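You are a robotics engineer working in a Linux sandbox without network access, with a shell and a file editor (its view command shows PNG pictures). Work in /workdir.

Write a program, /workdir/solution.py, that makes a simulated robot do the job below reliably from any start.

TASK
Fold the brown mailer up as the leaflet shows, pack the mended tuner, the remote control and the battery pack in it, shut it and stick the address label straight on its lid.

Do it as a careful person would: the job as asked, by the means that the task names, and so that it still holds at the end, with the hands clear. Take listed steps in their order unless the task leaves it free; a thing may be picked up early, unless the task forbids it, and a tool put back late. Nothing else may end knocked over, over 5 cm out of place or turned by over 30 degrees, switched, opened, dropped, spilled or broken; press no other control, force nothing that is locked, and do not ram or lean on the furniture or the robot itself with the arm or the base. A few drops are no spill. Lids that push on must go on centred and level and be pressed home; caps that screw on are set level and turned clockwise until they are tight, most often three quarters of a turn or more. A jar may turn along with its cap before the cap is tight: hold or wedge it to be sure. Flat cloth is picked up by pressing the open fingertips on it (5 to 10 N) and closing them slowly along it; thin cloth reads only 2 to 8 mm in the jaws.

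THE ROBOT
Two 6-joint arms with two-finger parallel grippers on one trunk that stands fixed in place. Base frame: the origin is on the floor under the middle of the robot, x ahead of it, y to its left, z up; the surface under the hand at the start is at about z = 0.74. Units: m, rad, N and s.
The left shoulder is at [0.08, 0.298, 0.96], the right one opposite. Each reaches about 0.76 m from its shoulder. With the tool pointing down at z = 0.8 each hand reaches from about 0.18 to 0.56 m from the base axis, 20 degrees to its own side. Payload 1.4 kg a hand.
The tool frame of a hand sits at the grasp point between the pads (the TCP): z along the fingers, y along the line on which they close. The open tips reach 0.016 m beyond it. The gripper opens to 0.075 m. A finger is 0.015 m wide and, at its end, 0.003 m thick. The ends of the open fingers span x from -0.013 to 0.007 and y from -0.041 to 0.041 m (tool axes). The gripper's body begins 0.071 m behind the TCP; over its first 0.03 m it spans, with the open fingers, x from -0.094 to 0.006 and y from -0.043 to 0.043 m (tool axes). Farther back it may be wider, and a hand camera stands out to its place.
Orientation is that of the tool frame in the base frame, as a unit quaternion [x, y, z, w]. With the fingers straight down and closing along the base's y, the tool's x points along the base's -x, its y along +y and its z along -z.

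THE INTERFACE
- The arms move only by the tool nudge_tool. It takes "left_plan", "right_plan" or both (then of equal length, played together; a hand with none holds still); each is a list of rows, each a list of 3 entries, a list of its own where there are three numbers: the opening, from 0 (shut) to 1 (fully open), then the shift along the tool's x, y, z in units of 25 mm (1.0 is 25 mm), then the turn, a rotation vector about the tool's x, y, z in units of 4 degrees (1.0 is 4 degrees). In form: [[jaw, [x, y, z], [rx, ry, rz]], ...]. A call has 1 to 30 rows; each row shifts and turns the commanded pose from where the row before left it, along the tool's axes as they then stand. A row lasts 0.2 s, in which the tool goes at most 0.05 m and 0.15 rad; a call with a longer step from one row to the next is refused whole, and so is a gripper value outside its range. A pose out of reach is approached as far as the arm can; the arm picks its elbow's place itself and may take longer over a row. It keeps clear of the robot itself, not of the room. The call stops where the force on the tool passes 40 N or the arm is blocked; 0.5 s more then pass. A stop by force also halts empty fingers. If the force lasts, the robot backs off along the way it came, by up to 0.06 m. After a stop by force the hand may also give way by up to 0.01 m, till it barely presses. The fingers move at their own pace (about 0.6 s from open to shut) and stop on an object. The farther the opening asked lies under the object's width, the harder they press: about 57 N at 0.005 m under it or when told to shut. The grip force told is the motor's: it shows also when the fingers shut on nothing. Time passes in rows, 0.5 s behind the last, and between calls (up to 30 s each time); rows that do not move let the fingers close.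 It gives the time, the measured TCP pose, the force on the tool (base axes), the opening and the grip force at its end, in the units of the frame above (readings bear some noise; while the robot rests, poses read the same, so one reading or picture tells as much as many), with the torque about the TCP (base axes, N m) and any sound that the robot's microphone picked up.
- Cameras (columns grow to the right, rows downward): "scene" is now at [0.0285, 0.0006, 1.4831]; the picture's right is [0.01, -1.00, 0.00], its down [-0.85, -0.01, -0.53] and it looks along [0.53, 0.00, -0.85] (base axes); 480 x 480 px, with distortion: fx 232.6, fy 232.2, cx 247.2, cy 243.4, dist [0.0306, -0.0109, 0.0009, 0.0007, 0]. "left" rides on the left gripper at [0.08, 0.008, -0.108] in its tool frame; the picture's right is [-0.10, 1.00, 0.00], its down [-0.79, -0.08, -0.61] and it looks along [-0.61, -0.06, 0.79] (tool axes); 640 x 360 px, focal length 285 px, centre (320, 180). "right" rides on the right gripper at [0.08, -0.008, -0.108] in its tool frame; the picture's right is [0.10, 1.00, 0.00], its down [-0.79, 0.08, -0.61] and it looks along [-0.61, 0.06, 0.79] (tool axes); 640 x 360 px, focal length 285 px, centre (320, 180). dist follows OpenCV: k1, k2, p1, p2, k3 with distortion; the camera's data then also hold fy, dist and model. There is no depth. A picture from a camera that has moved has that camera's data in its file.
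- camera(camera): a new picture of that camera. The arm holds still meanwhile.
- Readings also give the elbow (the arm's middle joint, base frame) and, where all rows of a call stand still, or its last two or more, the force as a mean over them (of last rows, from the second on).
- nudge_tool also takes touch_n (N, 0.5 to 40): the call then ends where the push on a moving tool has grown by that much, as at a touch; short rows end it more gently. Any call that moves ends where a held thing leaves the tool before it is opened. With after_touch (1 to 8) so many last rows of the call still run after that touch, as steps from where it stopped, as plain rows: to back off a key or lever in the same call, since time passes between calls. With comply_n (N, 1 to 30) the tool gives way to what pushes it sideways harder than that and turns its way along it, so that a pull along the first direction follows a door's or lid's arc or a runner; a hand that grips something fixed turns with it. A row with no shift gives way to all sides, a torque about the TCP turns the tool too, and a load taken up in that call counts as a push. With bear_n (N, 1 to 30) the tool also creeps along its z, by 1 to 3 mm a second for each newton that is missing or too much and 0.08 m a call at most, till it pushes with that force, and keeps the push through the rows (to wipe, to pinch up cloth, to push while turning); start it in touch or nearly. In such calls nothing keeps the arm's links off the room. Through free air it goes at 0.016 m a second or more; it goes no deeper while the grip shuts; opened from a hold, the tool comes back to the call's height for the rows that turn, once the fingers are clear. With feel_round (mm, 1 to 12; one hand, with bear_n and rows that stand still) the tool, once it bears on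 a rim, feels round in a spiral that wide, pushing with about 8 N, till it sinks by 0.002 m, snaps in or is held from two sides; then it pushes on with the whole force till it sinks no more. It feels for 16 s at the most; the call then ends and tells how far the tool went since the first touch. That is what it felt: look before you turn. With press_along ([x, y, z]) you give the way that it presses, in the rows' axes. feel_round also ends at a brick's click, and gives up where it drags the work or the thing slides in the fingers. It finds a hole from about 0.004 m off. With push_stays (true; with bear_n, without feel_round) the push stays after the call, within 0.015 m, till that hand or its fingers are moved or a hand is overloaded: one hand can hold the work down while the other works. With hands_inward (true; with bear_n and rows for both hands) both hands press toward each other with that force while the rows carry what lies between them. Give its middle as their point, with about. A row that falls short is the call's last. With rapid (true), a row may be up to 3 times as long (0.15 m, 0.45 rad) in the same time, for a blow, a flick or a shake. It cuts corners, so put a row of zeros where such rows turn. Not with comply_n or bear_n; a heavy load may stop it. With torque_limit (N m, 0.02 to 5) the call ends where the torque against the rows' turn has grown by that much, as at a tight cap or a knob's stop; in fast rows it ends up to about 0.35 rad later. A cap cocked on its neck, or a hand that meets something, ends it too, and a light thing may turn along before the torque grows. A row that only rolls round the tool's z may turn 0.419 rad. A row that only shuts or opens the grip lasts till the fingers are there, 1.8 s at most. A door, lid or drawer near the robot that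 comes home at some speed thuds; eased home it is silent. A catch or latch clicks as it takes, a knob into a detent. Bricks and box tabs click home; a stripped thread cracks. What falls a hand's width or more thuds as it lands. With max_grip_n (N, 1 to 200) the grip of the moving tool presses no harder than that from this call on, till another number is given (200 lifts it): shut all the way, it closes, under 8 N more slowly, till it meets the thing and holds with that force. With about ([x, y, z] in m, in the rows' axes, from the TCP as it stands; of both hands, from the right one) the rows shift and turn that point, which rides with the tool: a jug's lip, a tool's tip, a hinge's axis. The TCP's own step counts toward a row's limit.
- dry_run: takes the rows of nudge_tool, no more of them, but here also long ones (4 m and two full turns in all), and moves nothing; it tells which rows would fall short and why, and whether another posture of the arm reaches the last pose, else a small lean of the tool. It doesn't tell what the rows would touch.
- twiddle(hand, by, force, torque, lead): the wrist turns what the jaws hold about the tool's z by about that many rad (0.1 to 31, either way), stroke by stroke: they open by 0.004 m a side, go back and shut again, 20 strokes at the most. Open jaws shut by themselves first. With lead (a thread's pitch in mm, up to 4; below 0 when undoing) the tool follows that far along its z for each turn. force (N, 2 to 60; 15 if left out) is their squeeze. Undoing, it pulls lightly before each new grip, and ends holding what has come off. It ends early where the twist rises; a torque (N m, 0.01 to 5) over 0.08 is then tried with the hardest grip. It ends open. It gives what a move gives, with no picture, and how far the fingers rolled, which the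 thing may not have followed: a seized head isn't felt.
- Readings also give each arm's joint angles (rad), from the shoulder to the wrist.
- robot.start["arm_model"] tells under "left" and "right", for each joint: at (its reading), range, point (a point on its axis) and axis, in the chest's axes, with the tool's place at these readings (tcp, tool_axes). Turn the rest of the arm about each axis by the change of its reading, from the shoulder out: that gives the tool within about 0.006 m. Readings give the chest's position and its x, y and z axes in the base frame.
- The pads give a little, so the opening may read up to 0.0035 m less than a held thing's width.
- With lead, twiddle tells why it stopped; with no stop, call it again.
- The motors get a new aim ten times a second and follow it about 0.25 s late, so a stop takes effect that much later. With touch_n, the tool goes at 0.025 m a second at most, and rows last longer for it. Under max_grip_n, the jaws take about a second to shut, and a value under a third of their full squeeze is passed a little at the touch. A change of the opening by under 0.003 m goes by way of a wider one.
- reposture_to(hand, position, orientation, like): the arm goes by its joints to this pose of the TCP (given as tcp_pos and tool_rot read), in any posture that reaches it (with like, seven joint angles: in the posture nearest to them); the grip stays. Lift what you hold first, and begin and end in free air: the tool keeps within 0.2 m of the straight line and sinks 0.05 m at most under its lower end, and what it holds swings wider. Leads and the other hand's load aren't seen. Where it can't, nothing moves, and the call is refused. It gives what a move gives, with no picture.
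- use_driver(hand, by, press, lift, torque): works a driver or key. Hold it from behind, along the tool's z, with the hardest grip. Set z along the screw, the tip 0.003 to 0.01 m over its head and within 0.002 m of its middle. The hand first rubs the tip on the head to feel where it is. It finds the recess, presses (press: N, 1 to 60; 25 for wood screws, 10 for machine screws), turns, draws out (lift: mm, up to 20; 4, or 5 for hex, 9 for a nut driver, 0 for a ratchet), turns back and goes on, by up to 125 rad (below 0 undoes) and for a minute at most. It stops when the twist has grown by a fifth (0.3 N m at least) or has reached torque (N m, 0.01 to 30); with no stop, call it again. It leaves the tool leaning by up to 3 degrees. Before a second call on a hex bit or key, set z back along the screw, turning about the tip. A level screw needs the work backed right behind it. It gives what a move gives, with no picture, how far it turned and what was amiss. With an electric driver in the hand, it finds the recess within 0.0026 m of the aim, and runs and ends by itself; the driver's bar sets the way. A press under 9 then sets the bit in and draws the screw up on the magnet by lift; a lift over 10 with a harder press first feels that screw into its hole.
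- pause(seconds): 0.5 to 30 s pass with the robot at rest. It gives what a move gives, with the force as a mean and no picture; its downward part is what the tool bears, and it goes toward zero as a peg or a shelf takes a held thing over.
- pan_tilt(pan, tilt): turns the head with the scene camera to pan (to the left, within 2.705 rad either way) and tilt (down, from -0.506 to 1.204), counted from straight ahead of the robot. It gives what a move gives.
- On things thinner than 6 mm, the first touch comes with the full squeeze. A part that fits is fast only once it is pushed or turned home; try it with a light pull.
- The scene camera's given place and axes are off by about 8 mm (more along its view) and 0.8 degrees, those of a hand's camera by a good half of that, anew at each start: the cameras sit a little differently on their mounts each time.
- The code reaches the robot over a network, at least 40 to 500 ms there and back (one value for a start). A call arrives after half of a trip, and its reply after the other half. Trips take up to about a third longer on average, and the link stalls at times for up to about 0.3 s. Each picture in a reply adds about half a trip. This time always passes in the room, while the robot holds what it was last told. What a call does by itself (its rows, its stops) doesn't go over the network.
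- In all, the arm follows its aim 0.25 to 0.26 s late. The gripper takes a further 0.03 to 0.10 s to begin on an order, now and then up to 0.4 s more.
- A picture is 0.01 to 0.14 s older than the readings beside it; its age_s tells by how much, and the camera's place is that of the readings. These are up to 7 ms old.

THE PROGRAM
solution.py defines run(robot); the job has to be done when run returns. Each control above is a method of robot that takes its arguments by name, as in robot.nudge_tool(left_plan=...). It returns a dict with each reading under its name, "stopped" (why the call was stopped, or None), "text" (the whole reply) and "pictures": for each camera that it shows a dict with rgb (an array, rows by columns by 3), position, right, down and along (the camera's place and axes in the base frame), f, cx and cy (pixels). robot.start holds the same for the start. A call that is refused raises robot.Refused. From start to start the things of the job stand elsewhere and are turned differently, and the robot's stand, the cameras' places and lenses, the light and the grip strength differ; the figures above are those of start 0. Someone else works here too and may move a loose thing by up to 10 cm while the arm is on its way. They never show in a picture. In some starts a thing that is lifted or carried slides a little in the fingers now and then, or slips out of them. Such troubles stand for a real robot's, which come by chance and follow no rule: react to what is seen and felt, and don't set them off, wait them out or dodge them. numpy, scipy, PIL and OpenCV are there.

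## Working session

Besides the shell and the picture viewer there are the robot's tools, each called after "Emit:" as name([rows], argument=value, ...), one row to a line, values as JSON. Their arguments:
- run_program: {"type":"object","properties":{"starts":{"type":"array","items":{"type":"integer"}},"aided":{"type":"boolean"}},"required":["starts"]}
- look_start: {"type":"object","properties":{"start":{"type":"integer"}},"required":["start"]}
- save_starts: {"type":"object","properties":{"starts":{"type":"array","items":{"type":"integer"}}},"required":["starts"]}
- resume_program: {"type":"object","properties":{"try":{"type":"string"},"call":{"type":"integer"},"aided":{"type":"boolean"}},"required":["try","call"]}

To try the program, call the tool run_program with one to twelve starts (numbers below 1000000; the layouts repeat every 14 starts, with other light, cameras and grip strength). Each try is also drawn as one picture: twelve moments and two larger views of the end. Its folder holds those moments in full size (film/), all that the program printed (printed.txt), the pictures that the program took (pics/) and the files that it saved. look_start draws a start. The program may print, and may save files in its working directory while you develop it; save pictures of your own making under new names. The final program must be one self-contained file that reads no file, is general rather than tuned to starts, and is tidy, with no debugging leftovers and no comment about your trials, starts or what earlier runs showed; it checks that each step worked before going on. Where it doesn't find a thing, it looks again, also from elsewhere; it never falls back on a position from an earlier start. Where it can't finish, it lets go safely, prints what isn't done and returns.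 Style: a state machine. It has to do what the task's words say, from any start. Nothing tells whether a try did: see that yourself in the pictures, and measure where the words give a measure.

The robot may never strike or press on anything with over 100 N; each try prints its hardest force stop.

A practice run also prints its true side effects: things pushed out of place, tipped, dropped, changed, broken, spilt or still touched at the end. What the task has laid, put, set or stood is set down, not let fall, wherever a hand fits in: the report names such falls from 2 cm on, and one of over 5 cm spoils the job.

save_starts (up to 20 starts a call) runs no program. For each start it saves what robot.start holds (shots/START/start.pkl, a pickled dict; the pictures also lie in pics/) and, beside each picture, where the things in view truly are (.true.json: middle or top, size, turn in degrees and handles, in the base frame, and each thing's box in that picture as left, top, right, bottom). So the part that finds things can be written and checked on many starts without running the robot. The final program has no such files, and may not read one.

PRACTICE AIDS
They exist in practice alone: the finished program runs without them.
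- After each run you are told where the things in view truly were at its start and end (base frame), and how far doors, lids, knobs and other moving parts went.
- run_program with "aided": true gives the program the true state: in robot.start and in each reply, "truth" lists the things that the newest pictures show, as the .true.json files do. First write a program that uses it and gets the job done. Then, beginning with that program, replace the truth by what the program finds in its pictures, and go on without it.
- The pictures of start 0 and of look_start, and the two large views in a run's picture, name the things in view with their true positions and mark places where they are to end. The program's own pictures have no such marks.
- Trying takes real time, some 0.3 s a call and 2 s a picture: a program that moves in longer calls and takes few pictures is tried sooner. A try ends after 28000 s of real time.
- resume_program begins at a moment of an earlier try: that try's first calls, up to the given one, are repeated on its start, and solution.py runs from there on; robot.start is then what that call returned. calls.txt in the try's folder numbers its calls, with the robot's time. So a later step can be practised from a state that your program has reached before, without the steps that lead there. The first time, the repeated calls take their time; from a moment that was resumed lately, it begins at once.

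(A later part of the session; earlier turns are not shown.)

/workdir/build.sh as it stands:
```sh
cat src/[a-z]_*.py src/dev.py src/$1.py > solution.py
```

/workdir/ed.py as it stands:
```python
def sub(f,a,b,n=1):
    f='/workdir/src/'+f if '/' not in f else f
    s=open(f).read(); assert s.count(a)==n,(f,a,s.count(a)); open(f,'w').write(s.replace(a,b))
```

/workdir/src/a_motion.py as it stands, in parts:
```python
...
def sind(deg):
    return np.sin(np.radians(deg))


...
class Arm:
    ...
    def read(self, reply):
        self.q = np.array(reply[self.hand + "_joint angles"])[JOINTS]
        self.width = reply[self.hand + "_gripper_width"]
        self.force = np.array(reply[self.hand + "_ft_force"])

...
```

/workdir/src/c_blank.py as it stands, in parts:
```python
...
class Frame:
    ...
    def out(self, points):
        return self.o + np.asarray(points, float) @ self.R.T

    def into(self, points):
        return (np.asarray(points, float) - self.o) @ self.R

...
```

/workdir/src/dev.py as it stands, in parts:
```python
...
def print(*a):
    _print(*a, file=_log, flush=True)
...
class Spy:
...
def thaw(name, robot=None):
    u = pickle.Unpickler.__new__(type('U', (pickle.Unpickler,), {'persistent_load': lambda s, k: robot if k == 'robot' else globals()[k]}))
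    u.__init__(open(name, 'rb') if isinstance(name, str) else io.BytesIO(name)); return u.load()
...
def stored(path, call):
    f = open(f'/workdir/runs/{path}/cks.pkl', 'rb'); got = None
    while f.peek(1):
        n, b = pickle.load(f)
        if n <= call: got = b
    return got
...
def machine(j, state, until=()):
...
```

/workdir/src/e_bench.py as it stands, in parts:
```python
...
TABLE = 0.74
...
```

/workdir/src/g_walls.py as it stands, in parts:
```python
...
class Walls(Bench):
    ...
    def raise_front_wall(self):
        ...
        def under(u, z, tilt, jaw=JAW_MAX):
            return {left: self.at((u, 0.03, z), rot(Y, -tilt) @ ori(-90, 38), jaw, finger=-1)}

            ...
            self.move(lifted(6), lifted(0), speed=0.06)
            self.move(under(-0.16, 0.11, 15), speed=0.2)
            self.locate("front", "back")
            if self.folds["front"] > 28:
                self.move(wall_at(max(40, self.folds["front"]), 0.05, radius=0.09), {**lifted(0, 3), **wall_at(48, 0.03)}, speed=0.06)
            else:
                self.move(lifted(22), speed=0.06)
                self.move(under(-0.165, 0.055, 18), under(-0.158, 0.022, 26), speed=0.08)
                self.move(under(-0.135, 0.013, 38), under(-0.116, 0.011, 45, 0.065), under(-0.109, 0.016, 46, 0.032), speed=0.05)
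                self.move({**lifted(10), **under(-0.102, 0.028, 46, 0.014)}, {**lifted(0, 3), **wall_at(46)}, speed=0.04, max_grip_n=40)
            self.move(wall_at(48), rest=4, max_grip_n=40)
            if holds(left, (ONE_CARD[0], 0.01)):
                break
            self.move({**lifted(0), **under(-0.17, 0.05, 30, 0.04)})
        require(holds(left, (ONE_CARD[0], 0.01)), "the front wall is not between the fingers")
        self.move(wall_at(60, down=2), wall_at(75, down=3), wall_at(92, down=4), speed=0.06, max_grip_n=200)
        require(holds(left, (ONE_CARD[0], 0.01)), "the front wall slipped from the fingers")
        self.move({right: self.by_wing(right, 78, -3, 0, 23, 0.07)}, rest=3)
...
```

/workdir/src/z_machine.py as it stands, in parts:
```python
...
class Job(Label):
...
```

View /workdir/v/a.png

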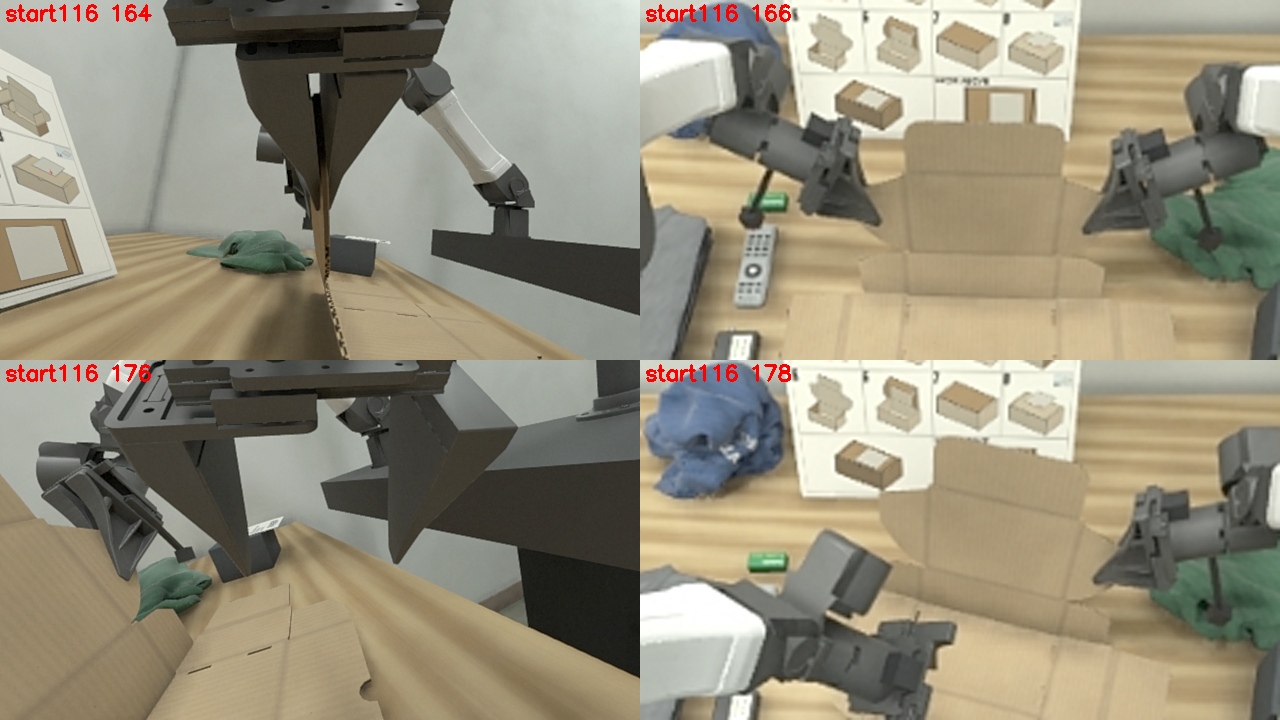

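```bash
cd /workdir && for s in 57 64 79 83 86 88; do echo == $s; awk '/## raise_front_wall/{f=1} /raise_front_wall\+35/{exit} f' runs/108_start$s/log.txt | tail -n +4 | cut -c1-150; done; sed -n 225,371p src/a_motion.py
```

```text
== 57
   LOOK#170 raise_front_wall+20 q0.36 0.6s mv(9,6,-3) err(1,-3,0.6) F=1/0 B=83/81
#171 raise_front_wall+24: (452,49)y-15 t18 B=79 rfe=1 | re(0,0,0)F(-5,-4,-3)w2.2
#172 raise_front_wall+25: (453,48)y-15 t19 B=76 Lid=-4 | le(-3,1,-2)F(1,1,3)
#173 raise_front_wall+26: (471,41)y-13 t19 F=11 B=86 Lid=-14 lo=2 ro=-0 rw=2 | le(8,1,11)F(0,2,6)
#174 raise_front_wall+27: (462,33)y-21 t8 F=32 Lid=-5 lo=0 ro=2 rw=-6 | le(13,-2,15)F(-2,-1,-2)w2.2 re(0,-3,-5)F(1,0,8)w2.2
#175 raise_front_wall+28: (462,33)y-21 t9 F=34 Lid=-3 | le(14,-1,17)F(-1,-2,-2)w2.2
#176 raise_front_wall+33: (463,34)y-22 F=87 B=81 ro=1 rw=-8 | le(10,0,-4)F(-3,-4,4)w2.2
== 64
   LOOK#176 raise_front_wall+20 q0.36 0.6s mv(17,6,-6) err(5,-2,-1.5) F=2/0 B=83/84
#177 raise_front_wall+24: (458,5)y-15 t18 B=78 rfe=1 ro=0 rw=-1 | re(0,1,1)F(-5,-1,-1)w2.1
#178 raise_front_wall+25: (459,5)y-15 t18 B=77 lo=2 | le(-3,1,-2)F(1,1,2)
#179 raise_front_wall+26: (480,-6)y-15 t19 F=12 B=87 Lid=-16 | le(7,2,10)F(0,2,5)
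#180 raise_front_wall+27: (466,-14)y-24 t7 F=35 B=91 Lid=-8 lo=0 rw=-9 | le(8,-2,11)F(-1,0,-2)w2.5 re(-2,-4,-7)F(-1,1,6)w2.3
#181 raise_front_wall+28: (466,-14)y-24 t7 F=37 | le(8,-2,11)F(-3,0,-1)w2.5
#182 raise_front_wall+33: (465,-13)y-24 F=89 B=84 | le(4,-2,-3)F(-5,-3,5)w2.3
== 79
   LOOK#143 raise_front_wall+20 q0.41 0.6s mv(2,0,-1) err(2,-1,-0.1) F=-2/0 B=79/77
#144 raise_front_wall+24: (448,138)y-13 t19 rfe=1 | re(2,1,-1)F(-5,-4,-2)w2.2
#145 raise_front_wall+25: (449,137)y-13 t20 F=-2 B=75 | le(-3,-1,1)F(1,1,3)
   !! stopped in row 7 (left hand): the held thing left the tool; the commanded pose is now the measured one
#149 raise_front_wall+26: (470,133)y-12 t19 F=1 B=79 Lid=-5 lfe=3 lo=2 ro=-1 rw=2 | le(5,0,8)F(1,-1,3)
#150 raise_front_wall+27: (471,117)y-21 t4 F=35 B=86 lfe=1 ro=1 rw=-5 | le(14,0,15)F(-2,-2,0)w2.7 re(7,-5,-7)F(1,-1,8)w2.2
#151 raise_front_wall+28: (472,118)y-22 t3 F=38 | le(15,1,14)F(-2,-2,-2)w2.7
#152 raise_front_wall+33: (472,117)y-22 F=83 B=83 Lid=-4 lo=0 rw=-6 | le(22,-1,13)F(-3,1,12)w3.0
== 83
   LOOK#164 raise_front_wall+20 q0.39 0.6s mv(10,2,-2) err(0,-1,-0.4) F=-0/0 B=85/84
#165 raise_front_wall+24: (455,75)y-13 t19 rfe=1 ro=0 rw=0 | re(2,1,2)F(-5,-4,-2)w2.2
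#166 raise_front_wall+25: (456,74)y-13 t19 B=80 | le(-2,-1,-2)F(-1,1,2)
   !! stopped in row 7 (left hand): the held thing left the tool; the commanded pose is now the measured one
#170 raise_front_wall+26: (476,68)y-13 t19 B=87 Lid=-13 lo=2 rw=2 | le(5,1,8)F(1,1,3)
#171 raise_front_wall+27: (486,54)y-22 t7 F=14 B=98 Lid=-12 ro=2 rw=-7 | le(6,-4,8)F(-4,-1,-1)w5.0 re(8,-3,-4)F(1,0,7)w2.2
#172 raise_front_wall+28: (487,54)y-23 t6 F=16 | le(6,-3,8)F(-2,0,0)w5.3
#173 raise_front_wall+33: (488,53)y-23 F=75 B=92 lo=0 ro=1 | le(20,-7,19)F(-4,0,14)w3.9
== 86
   LOOK#173 raise_front_wall+20 q0.39 0.6s mv(6,4,-3) err(2,-1,-1.1) F=3/0 B=81/81
#174 raise_front_wall+24: (448,4)y-13 t17 B=77 Lid=-5 lfe=1 rfe=1 ro=0 | re(-1,1,-2)F(-7,-3,-3)w2.0
#175 raise_front_wall+25: (448,3)y-13 t17 B=76 lo=2 | le(-1,4,-4)F(2,1,2)
   !! stopped in row 7 (left hand): the held thing left the tool; the commanded pose is now the measured one
#179 raise_front_wall+26: (470,-8)y-14 t17 F=5 B=84 Lid=-11 | le(7,2,8)F(0,1,4)
#180 raise_front_wall+27: (464,-19)y-21 t6 F=35 B=90 Lid=-6 lo=0 ro=2 rw=-7 | le(13,-4,14)F(-1,-1,-2)w2.6 re(2,-3,-2)F(0,1,7)w2.0
#181 raise_front_wall+28: (464,-19)y-21 t6 F=37 | le(13,-3,14)F(-1,-1,-2)w2.6
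#182 raise_front_wall+33: (465,-18)y-22 F=86 B=84 ro=1 rw=-8 | le(15,-4,4)F(-5,0,6)w2.6
== 88
   LOOK#176 raise_front_wall+20 q0.39 0.6s mv(5,0,-3) err(1,-2,-1.3) F=-2/0 B=80/80
#177 raise_front_wall+24: (448,20)y-14 t18 B=78 rfe=1 ro=0 | re(0,-1,-2)F(-7,-3,-3)w2.2
#178 raise_front_wall+25: (449,19)y-14 t19 B=75 lo=2 | le(-2,2,-1)F(1,1,3)
#179 raise_front_wall+26: (469,12)y-13 t19 F=11 B=85 Lid=-13 rw=3 | le(8,2,13)F(0,0,4)
#180 raise_front_wall+27: (456,3)y-22 t5 F=37 B=86 Lid=-4 lo=0 rw=-7 | le(9,1,11)F(-1,-1,-3)w2.5 re(-2,-4,-10)F(0,0,6)w2.2
#181 raise_front_wall+28: (456,3)y-22 t6  | le(9,1,11)F(-2,-1,-2)w2.5
#182 raise_front_wall+33: (456,3)y-22 F=88 B=81 | le(8,-1,-2)F(-4,-2,6)w2.5
        p, R, points, axes = self.chain(self.q + self.offset)
        wrist = p + R @ WRIST
        shoulder, elbow, forearm = [point + axes[3] * (axes[3] @ (wrist - point)) for point in points[1:4]]
        hand = [[(x, s * (self.width / 2 + thick), -d) for x, d in profile for thick in (0, 0.003 + 0.28 * d)] for s in (1, -1) for profile in FINGER]
        hand += [corners((-0.096, -0.05, -0.125), (0.008, 0.05, -0.075)), rod(WRIST, vec(-0.044, 0, -0.13), 0.036),
                 rod(vec(-0.02, 0, -0.138), CAMERA, 0.014), rod(CAMERA, CAMERA + [0.01, 0, -0.015], 0.028)]
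        parts = [p + np.array(part) @ R.T for part in hand]
        parts += [rod(wrist, wrist + self.side * 0.07 * axes[4], 0.042), rod(wrist, forearm, 0.048), rod(forearm, elbow, 0.05), rod(elbow, shoulder, 0.06)]
        return [part + self.shift for part in parts]

    def aims(self, poses, lead):
        """Aims for a run of poses; each joint's aim leads by its friction and by the push asked for."""
        aims = []
        if not self.goal.push.any():
            self.drawn = self.q - PLAY * self.way
        for pose in poses:
            q, miss = self.solve(pose.p, pose.R)
            self.miss = max(self.miss, miss)
            J = self.fk(q)[2]
            give = J[:3].T @ pose.push / STIFFNESS
            give /= max(1.0, *np.linalg.norm((J @ give).reshape(2, 3), axis=1) / MOST_STRAIN)
            change = q + 0.2 * give - self.drawn
            moving = np.abs(change) > 0.002
            self.way = np.where(moving, np.sign(change), self.way)
            self.drawn = self.drawn + change * moving
            aim = np.clip(q + lead * self.way * self.friction(q) + give + LAG * (q - self.q_goal), *(self.limits + [-0.03, 0.03]).T)
            p, R, _ = self.fk(aim)
            aims.append(Pose(off_beam(p, R) - R @ TIP, R, pose.jaw))
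            self.q_goal, self.goal = q, pose
        return aims

    def row(self, aim):
        shift = self.sent.R.T @ (aim.p - self.sent.p)
        turn = np.degrees(logm(self.sent.R.T @ aim.R))
        self.sent = aim
        return [float(np.clip(aim.jaw / JAW_MAX, 0, 1)), (shift / 0.025).tolist(), (turn / 4).tolist()]


def between(first, keys, shift, turn, load=np.inf):
    """Fills in steps between keys, each {arm: Pose}, so that none is longer than the bounds."""
    last, steps = dict(first), []
    for key in keys:
        n = 1
        for arm, pose in key.items():
            was = last[arm]
            size = max(np.linalg.norm(pose.p - was.p) / shift, np.linalg.norm(logm(was.R.T @ pose.R)) / turn,
                       np.linalg.norm(pose.push - was.push) / load)
            n = max(n, int(np.ceil(size - 1e-6)))
        steps += [{arm: was.toward(key.get(arm, was), i / n) for arm, was in last.items()} for i in range(1, n + 1)]
        last.update(key)
    return steps


class Body:
    def __init__(self, robot):
        self.robot = robot
        self.arms = {hand: Arm(robot.start, hand) for hand in HANDS}
        self.left, self.right = self.arms["left"], self.arms["right"]
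        self.both = (self.left, self.right)
        self.reply = robot.start
        self.clicks, self.still = 0, False

    def other(self, arm):
        return self.right if arm is self.left else self.left

    def take(self, reply):
        self.reply = reply
        self.clicks += sum(line.count("click") for line in reply["text"].splitlines() if line.startswith("heard"))
        for arm in self.both:
            arm.read(reply)
            if "commanded pose is now the measured one" in reply["text"] or arm.hand + " hand out of reach" in reply["text"]:
                arm.aim_is_reading(reply)

    def agree_on_aims(self):
        """After a stop or a row that fell short the robot's aim is known only roughly, so it is set anew."""
        for arm in self.both:
            if not arm.aim_known:
                with suppress(self.robot.Refused):
                    reply = self.robot.reposture_to(hand=arm.hand, position=arm.sent.p.tolist(), like=self.reply[arm.hand + "_joint angles"],
                                                    orientation=Rotation.from_matrix(arm.sent.R).as_quat().tolist())
                    arm.aim_known = True
                    self.take(reply)

    def move(self, *keys, speed=0.12, rest=1, lead=1.0, **options):
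        """Goes through keys, each {arm: Pose}; the arms of one key arrive together."""
        arms = [arm for arm in self.arms.values() if any(arm in key for key in keys)]
        steps = between({arm: arm.goal for arm in arms}, keys, 0.2 * speed, min(0.1, 0.02 + speed), min(2.5, 40 * speed))
        steps += steps[-1:] * rest
        for i in range(0, len(steps), 26):
            aims = zip(*[arm.aims([step[arm] for step in steps[i:i + 26]], lead) for arm in arms])
            self.play([dict(zip(arms, aim)) for aim in aims], options)

    def settle(self):
        """Waits till the arms have stopped swinging."""
        for _ in range(5):
            if self.still:
                return
            before = [arm.q for arm in self.both]
            self.take(self.robot.pause(seconds=0.5))
            self.still = np.allclose(before, [arm.q for arm in self.both], atol=0.0065)

    def regain_aims(self):
        """A jolt can shift the robot's aim untold, so an empty hand that rests far from its goal is sent there anew."""
        for arm in self.both:
            goal, off = arm.goal, np.linalg.norm(arm.now.p - arm.true_fk(arm.q_goal)[0])
            if off > 0.027 and not goal.push.any() and abs(arm.width - goal.jaw) < 0.0012:
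                self.rest_here([arm])
                self.move({arm: goal}, speed=0.05)

    def rest_here(self, arms):
        for arm in arms:
            arm.aim_is_reading(self.reply)
            arm.q_goal, arm.goal = arm.q.copy(), arm.now
        self.agree_on_aims()

    def catch_up(self, arms, within=0.004):
        """Hands that friction has held back pull harder, till they are level with their goals."""
        for _ in range(3):
            behind = {arm: (arm.goal.p - arm.now.p) * [1, 1, 0] for arm in arms}
            if max(np.linalg.norm(lag) for lag in behind.values()) < within:
                return
            self.move({arm: arm.goal.but(push=arm.goal.push + np.clip(170 * lag, -3, 3)) for arm, lag in behind.items()}, speed=0.03)

    def grip(self, arms, jaw, force=200, rest=3):
        """Sets the opening of some hands, which otherwise go on as they are."""
        self.move({arm: arm.goal.but(jaw=jaw, push=arm.goal.push) for arm in arms}, rest=rest, max_grip_n=force)

    def play(self, aims, options):
        """Sends aims as rows. Goes on gently after the fingers have lost touch, and once after a jolt; any other stop fails the step."""
        self.still, jolts = False, 0
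        while aims:
            before = {arm: arm.sent for arm in self.both}
            aims = between({arm: arm.sent for arm in aims[0]}, aims, 0.049, 0.148)
            plans = {arm.hand + "_plan": [arm.row(aim[arm]) for aim in aims[:30]] for arm in aims[0]}
            self.take(self.robot.nudge_tool(**plans, **options))
            stopped, stop = self.reply["stopped"], re.search(r"stopped in row (\d+).*(left the tool|passed its limit)", self.reply["text"])
            self.agree_on_aims()
            jolts += bool(stop) and stop[2] != "left the tool"
            if stop and jolts < 2:
                aims = [{**before, **aim} for aim in aims[int(stop[1]) - 1:]]
                aims[:1] = between({arm: arm.sent.but(jaw=aim.jaw) for arm, aim in aims[0].items()}, aims[:1], 0.007, 0.06)
            elif stopped:
                for arm in self.both:
                    arm.q_goal, arm.goal = arm.q.copy(), arm.now
                raise Failed(f"the arms were {stopped}")
            else:
                aims = aims[30:]
```

```bash
cd /workdir && cat > fwall.py <<'E'
from lib import *
import glob
for d in sorted(glob.glob(f'runs/{sys.argv[1]}*')):
    run=os.path.basename(d); L=open(d+'/log.txt').read(); out=[]
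    for tag in sys.argv[2:]:
        m=re.search(r'#(\d+) raise_front_wall\+%s:'%tag,L)
        if not m: continue
        j,T,n=thaw(stored(run,int(m[1]))); t=T['brown mailer']; w=T['brown mailer front wall']; b=np.r_[j.bias[0],0]
        B=Frame([*(t['centre'][:2]+b[:2]),TABLE],t['yaw']+j.bias[1]); P=j.left.now
        f=lambda p:'(%d,%d,%d)'%tuple(np.round(B.into(p)*1e3))
        tip=B.into(P.p); zh=t['centre'][2]-TABLE-tip[1]*sind(t['tilt'])
        out.append(f"+{tag} z{(t['centre'][2]-TABLE)*1e3:.0f} t{t['tilt']} W{f(w['centre']+b)}F{w['now']:.0f} tip{f(P.p)}j{j.left.width*1e3:.0f} r{np.hypot(tip[0]+0.064,tip[2]-zh)*1e3:.0f}")
    print(run[4:],' | '.join(out))
E
python3 fwall.py 108 25 26 28 33
```

```text
start57 +25 z62 t19 W(-100,-3,54)F0 tip(-125,13,36)j75 r65 | +26 z60 t19 W(-100,-2,57)F11 tip(-106,19,38)j33 r45 | +28 z13 t9 W(-90,-1,47)F34 tip(-93,24,51)j2 r51 | +33 z2 t0 W(-66,-1,38)F87 tip(-67,25,41)j2 r40
start64 +25 z64 t18 W(-100,-3,54)F0 tip(-118,21,37)j73 r58 | +26 z60 t19 W(-99,1,56)F12 tip(-104,24,37)j33 r43 | +28 z10 t7 W(-90,0,42)F37 tip(-92,27,46)j2 r48 | +33 z1 t0 W(-64,0,38)F89 tip(-64,28,43)j2 r42
start75 +25 z61 t19 W(-99,-1,51)F-1 tip(-126,12,39)j73 r64 | +26 z59 t19 W(-100,-1,53)F8 tip(-110,15,42)j33 r48 | +28 z7 t4 W(-90,1,37)F39 tip(-98,19,47)j3 r54 | +33 z1 t0 W(-66,1,38)F87 tip(-66,20,48)j2 r47
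start76 
start77 +25 z62 t19 W(-99,-4,50)F0 tip(-119,10,38)j75 r59 | +26 z60 t19 W(-100,-2,56)F7 tip(-108,14,44)j32 r45 | +28 z7 t4 W(-90,-3,36)F40 tip(-96,19,45)j3 r51 | +33 z1 t0 W(-66,-1,38)F88 tip(-66,20,46)j2 r45
start79 +25 z62 t20 W(-100,-2,55)F-2 tip(-126,10,39)j75 r65 | +26 z60 t19 W(-100,-3,48)F1 tip(-113,11,36)j35 r53 | +28 z7 t3 W(-91,-2,34)F38 tip(-108,17,48)j3 r61 | +33 z1 t0 W(-68,0,37)F83 tip(-71,21,59)j3 r58
start80 +25 z62 t20 W(-100,-2,54)F-2 tip(-131,14,38)j75 r70 | +26 z60 t19 W(-99,-3,50)F2 tip(-113,14,38)j33 r52 | +28 z6 t2 W(-101,1,6)F1 tip(-111,18,38)j0 r57 | +33 z4 t1 W(-64,-1,40)F90 tip(-66,28,37)j2 r34
start83 +25 z62 t19 W(-100,-3,54)F-0 tip(-125,13,36)j75 r65 | +26 z59 t19 W(-100,-3,51)F1 tip(-113,16,35)j32 r52 | +28 z10 t6 W(-97,-2,31)F16 tip(-125,11,42)j5 r70 | +33 z1 t0 W(-74,0,36)F75 tip(-81,14,65)j4 r66
start84 
start86 +25 z59 t17 W(-99,-2,49)F0 tip(-119,15,35)j73 r59 | +26 z55 t17 W(-100,-1,50)F5 tip(-109,16,35)j32 r47 | +28 z9 t6 W(-90,1,40)F37 tip(-99,20,48)j3 r54 | +33 z1 t0 W(-66,-1,38)F86 tip(-67,19,50)j3 r50
start87 +25 z64 t19 W(-99,-4,49)F0 tip(-117,14,36)j73 r58 | +26 z61 t20 W(-99,-2,48)F14 tip(-109,17,35)j32 r49 | +28 z8 t5 W(-91,1,38)F38 tip(-99,23,47)j3 r54 | +33 z2 t0 W(-65,1,38)F87 tip(-66,23,49)j3 r47
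start88 +25 z62 t19 W(-100,-2,53)F0 tip(-124,16,38)j73 r63 | +26 z60 t19 W(-99,-2,56)F11 tip(-109,19,40)j33 r47 | +28 z8 t6 W(-90,0,40)F38 tip(-97,24,46)j2 r52 | +33 z1 t0 W(-65,1,38)F88 tip(-67,25,44)j2 r43
```

```bash
cd /workdir && cat src/exp60.py; sed -n 133,175p src/dev.py | cut -c1-200; python3 - <<'E'
from ed import sub
sub('g_walls.py','under(-0.135, 0.013, 38), under(-0.116, 0.011, 45, 0.065), under(-0.109, 0.016, 46, 0.032), speed','under(-0.135, 0.013, 42), under(-0.104, 0.013, 46), under(-0.102, 0.015, 46, 0.044), speed')
sub('g_walls.py','under(-0.102, 0.028, 46, 0.014)','under(-0.096, 0.022, 46, 0.016)')
E
```

```text
def run(robot):
    machine(Job(Spy(robot)),'survey',('done',))
COUNT = {}
def machine(j, state, until=()):
    global holds, STATE
    if mocked(j):
        holds = lambda *a: True
        globals()['require'] = lambda *a: None
        Body.clicks = property(lambda s: s.robot.n, lambda s, v: None)
    while state not in (*until, 'done'):
        print(f'## {state} call {j.robot.n} t {j.reply["t"]:.0f}', time.strftime('%H:%M:%S'))
        STATE = state; state = j.step(state)
        if state in ('release', 'give_up'):
            print('## FAILED', STATE); j.look(); j.look(j.left); j.look(j.right)
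        if state == 'release' and (j.failures.total() > DEV_FAILS or j.reply['t'] > DEV_TIME) or j.reply['t'] > DEV_TIME + 350 and STATE != 'give_up' and state != 'done': state = 'give_up'
    print(f'## {state} call {j.robot.n} t {j.reply["t"]:.0f}', time.strftime('%H:%M:%S'), dict(j.failures), list(j.left_undone()))
DEV_FAILS, DEV_TIME = 4, 1500
Job.gains = dict.fromkeys((*HANDS, "scene"), np.ones(3))
def pick(robot, *points):
    for path, call in points:
        TR.clear(); j = resume(robot, path, call)
        if abs(j.reply['t'] - robot.start['t']) < 0.3: return j
    raise SystemExit('no checkpoint at %f' % robot.start['t'])
```

```bash
cd /workdir && cat > src/exp61.py <<'E'
DEV_FAILS=1
def run(robot):
    machine(Job(Spy(robot)),'survey',('square_back_wall','give_up'))
E
bash build.sh exp61
```

```text
(no output)
```

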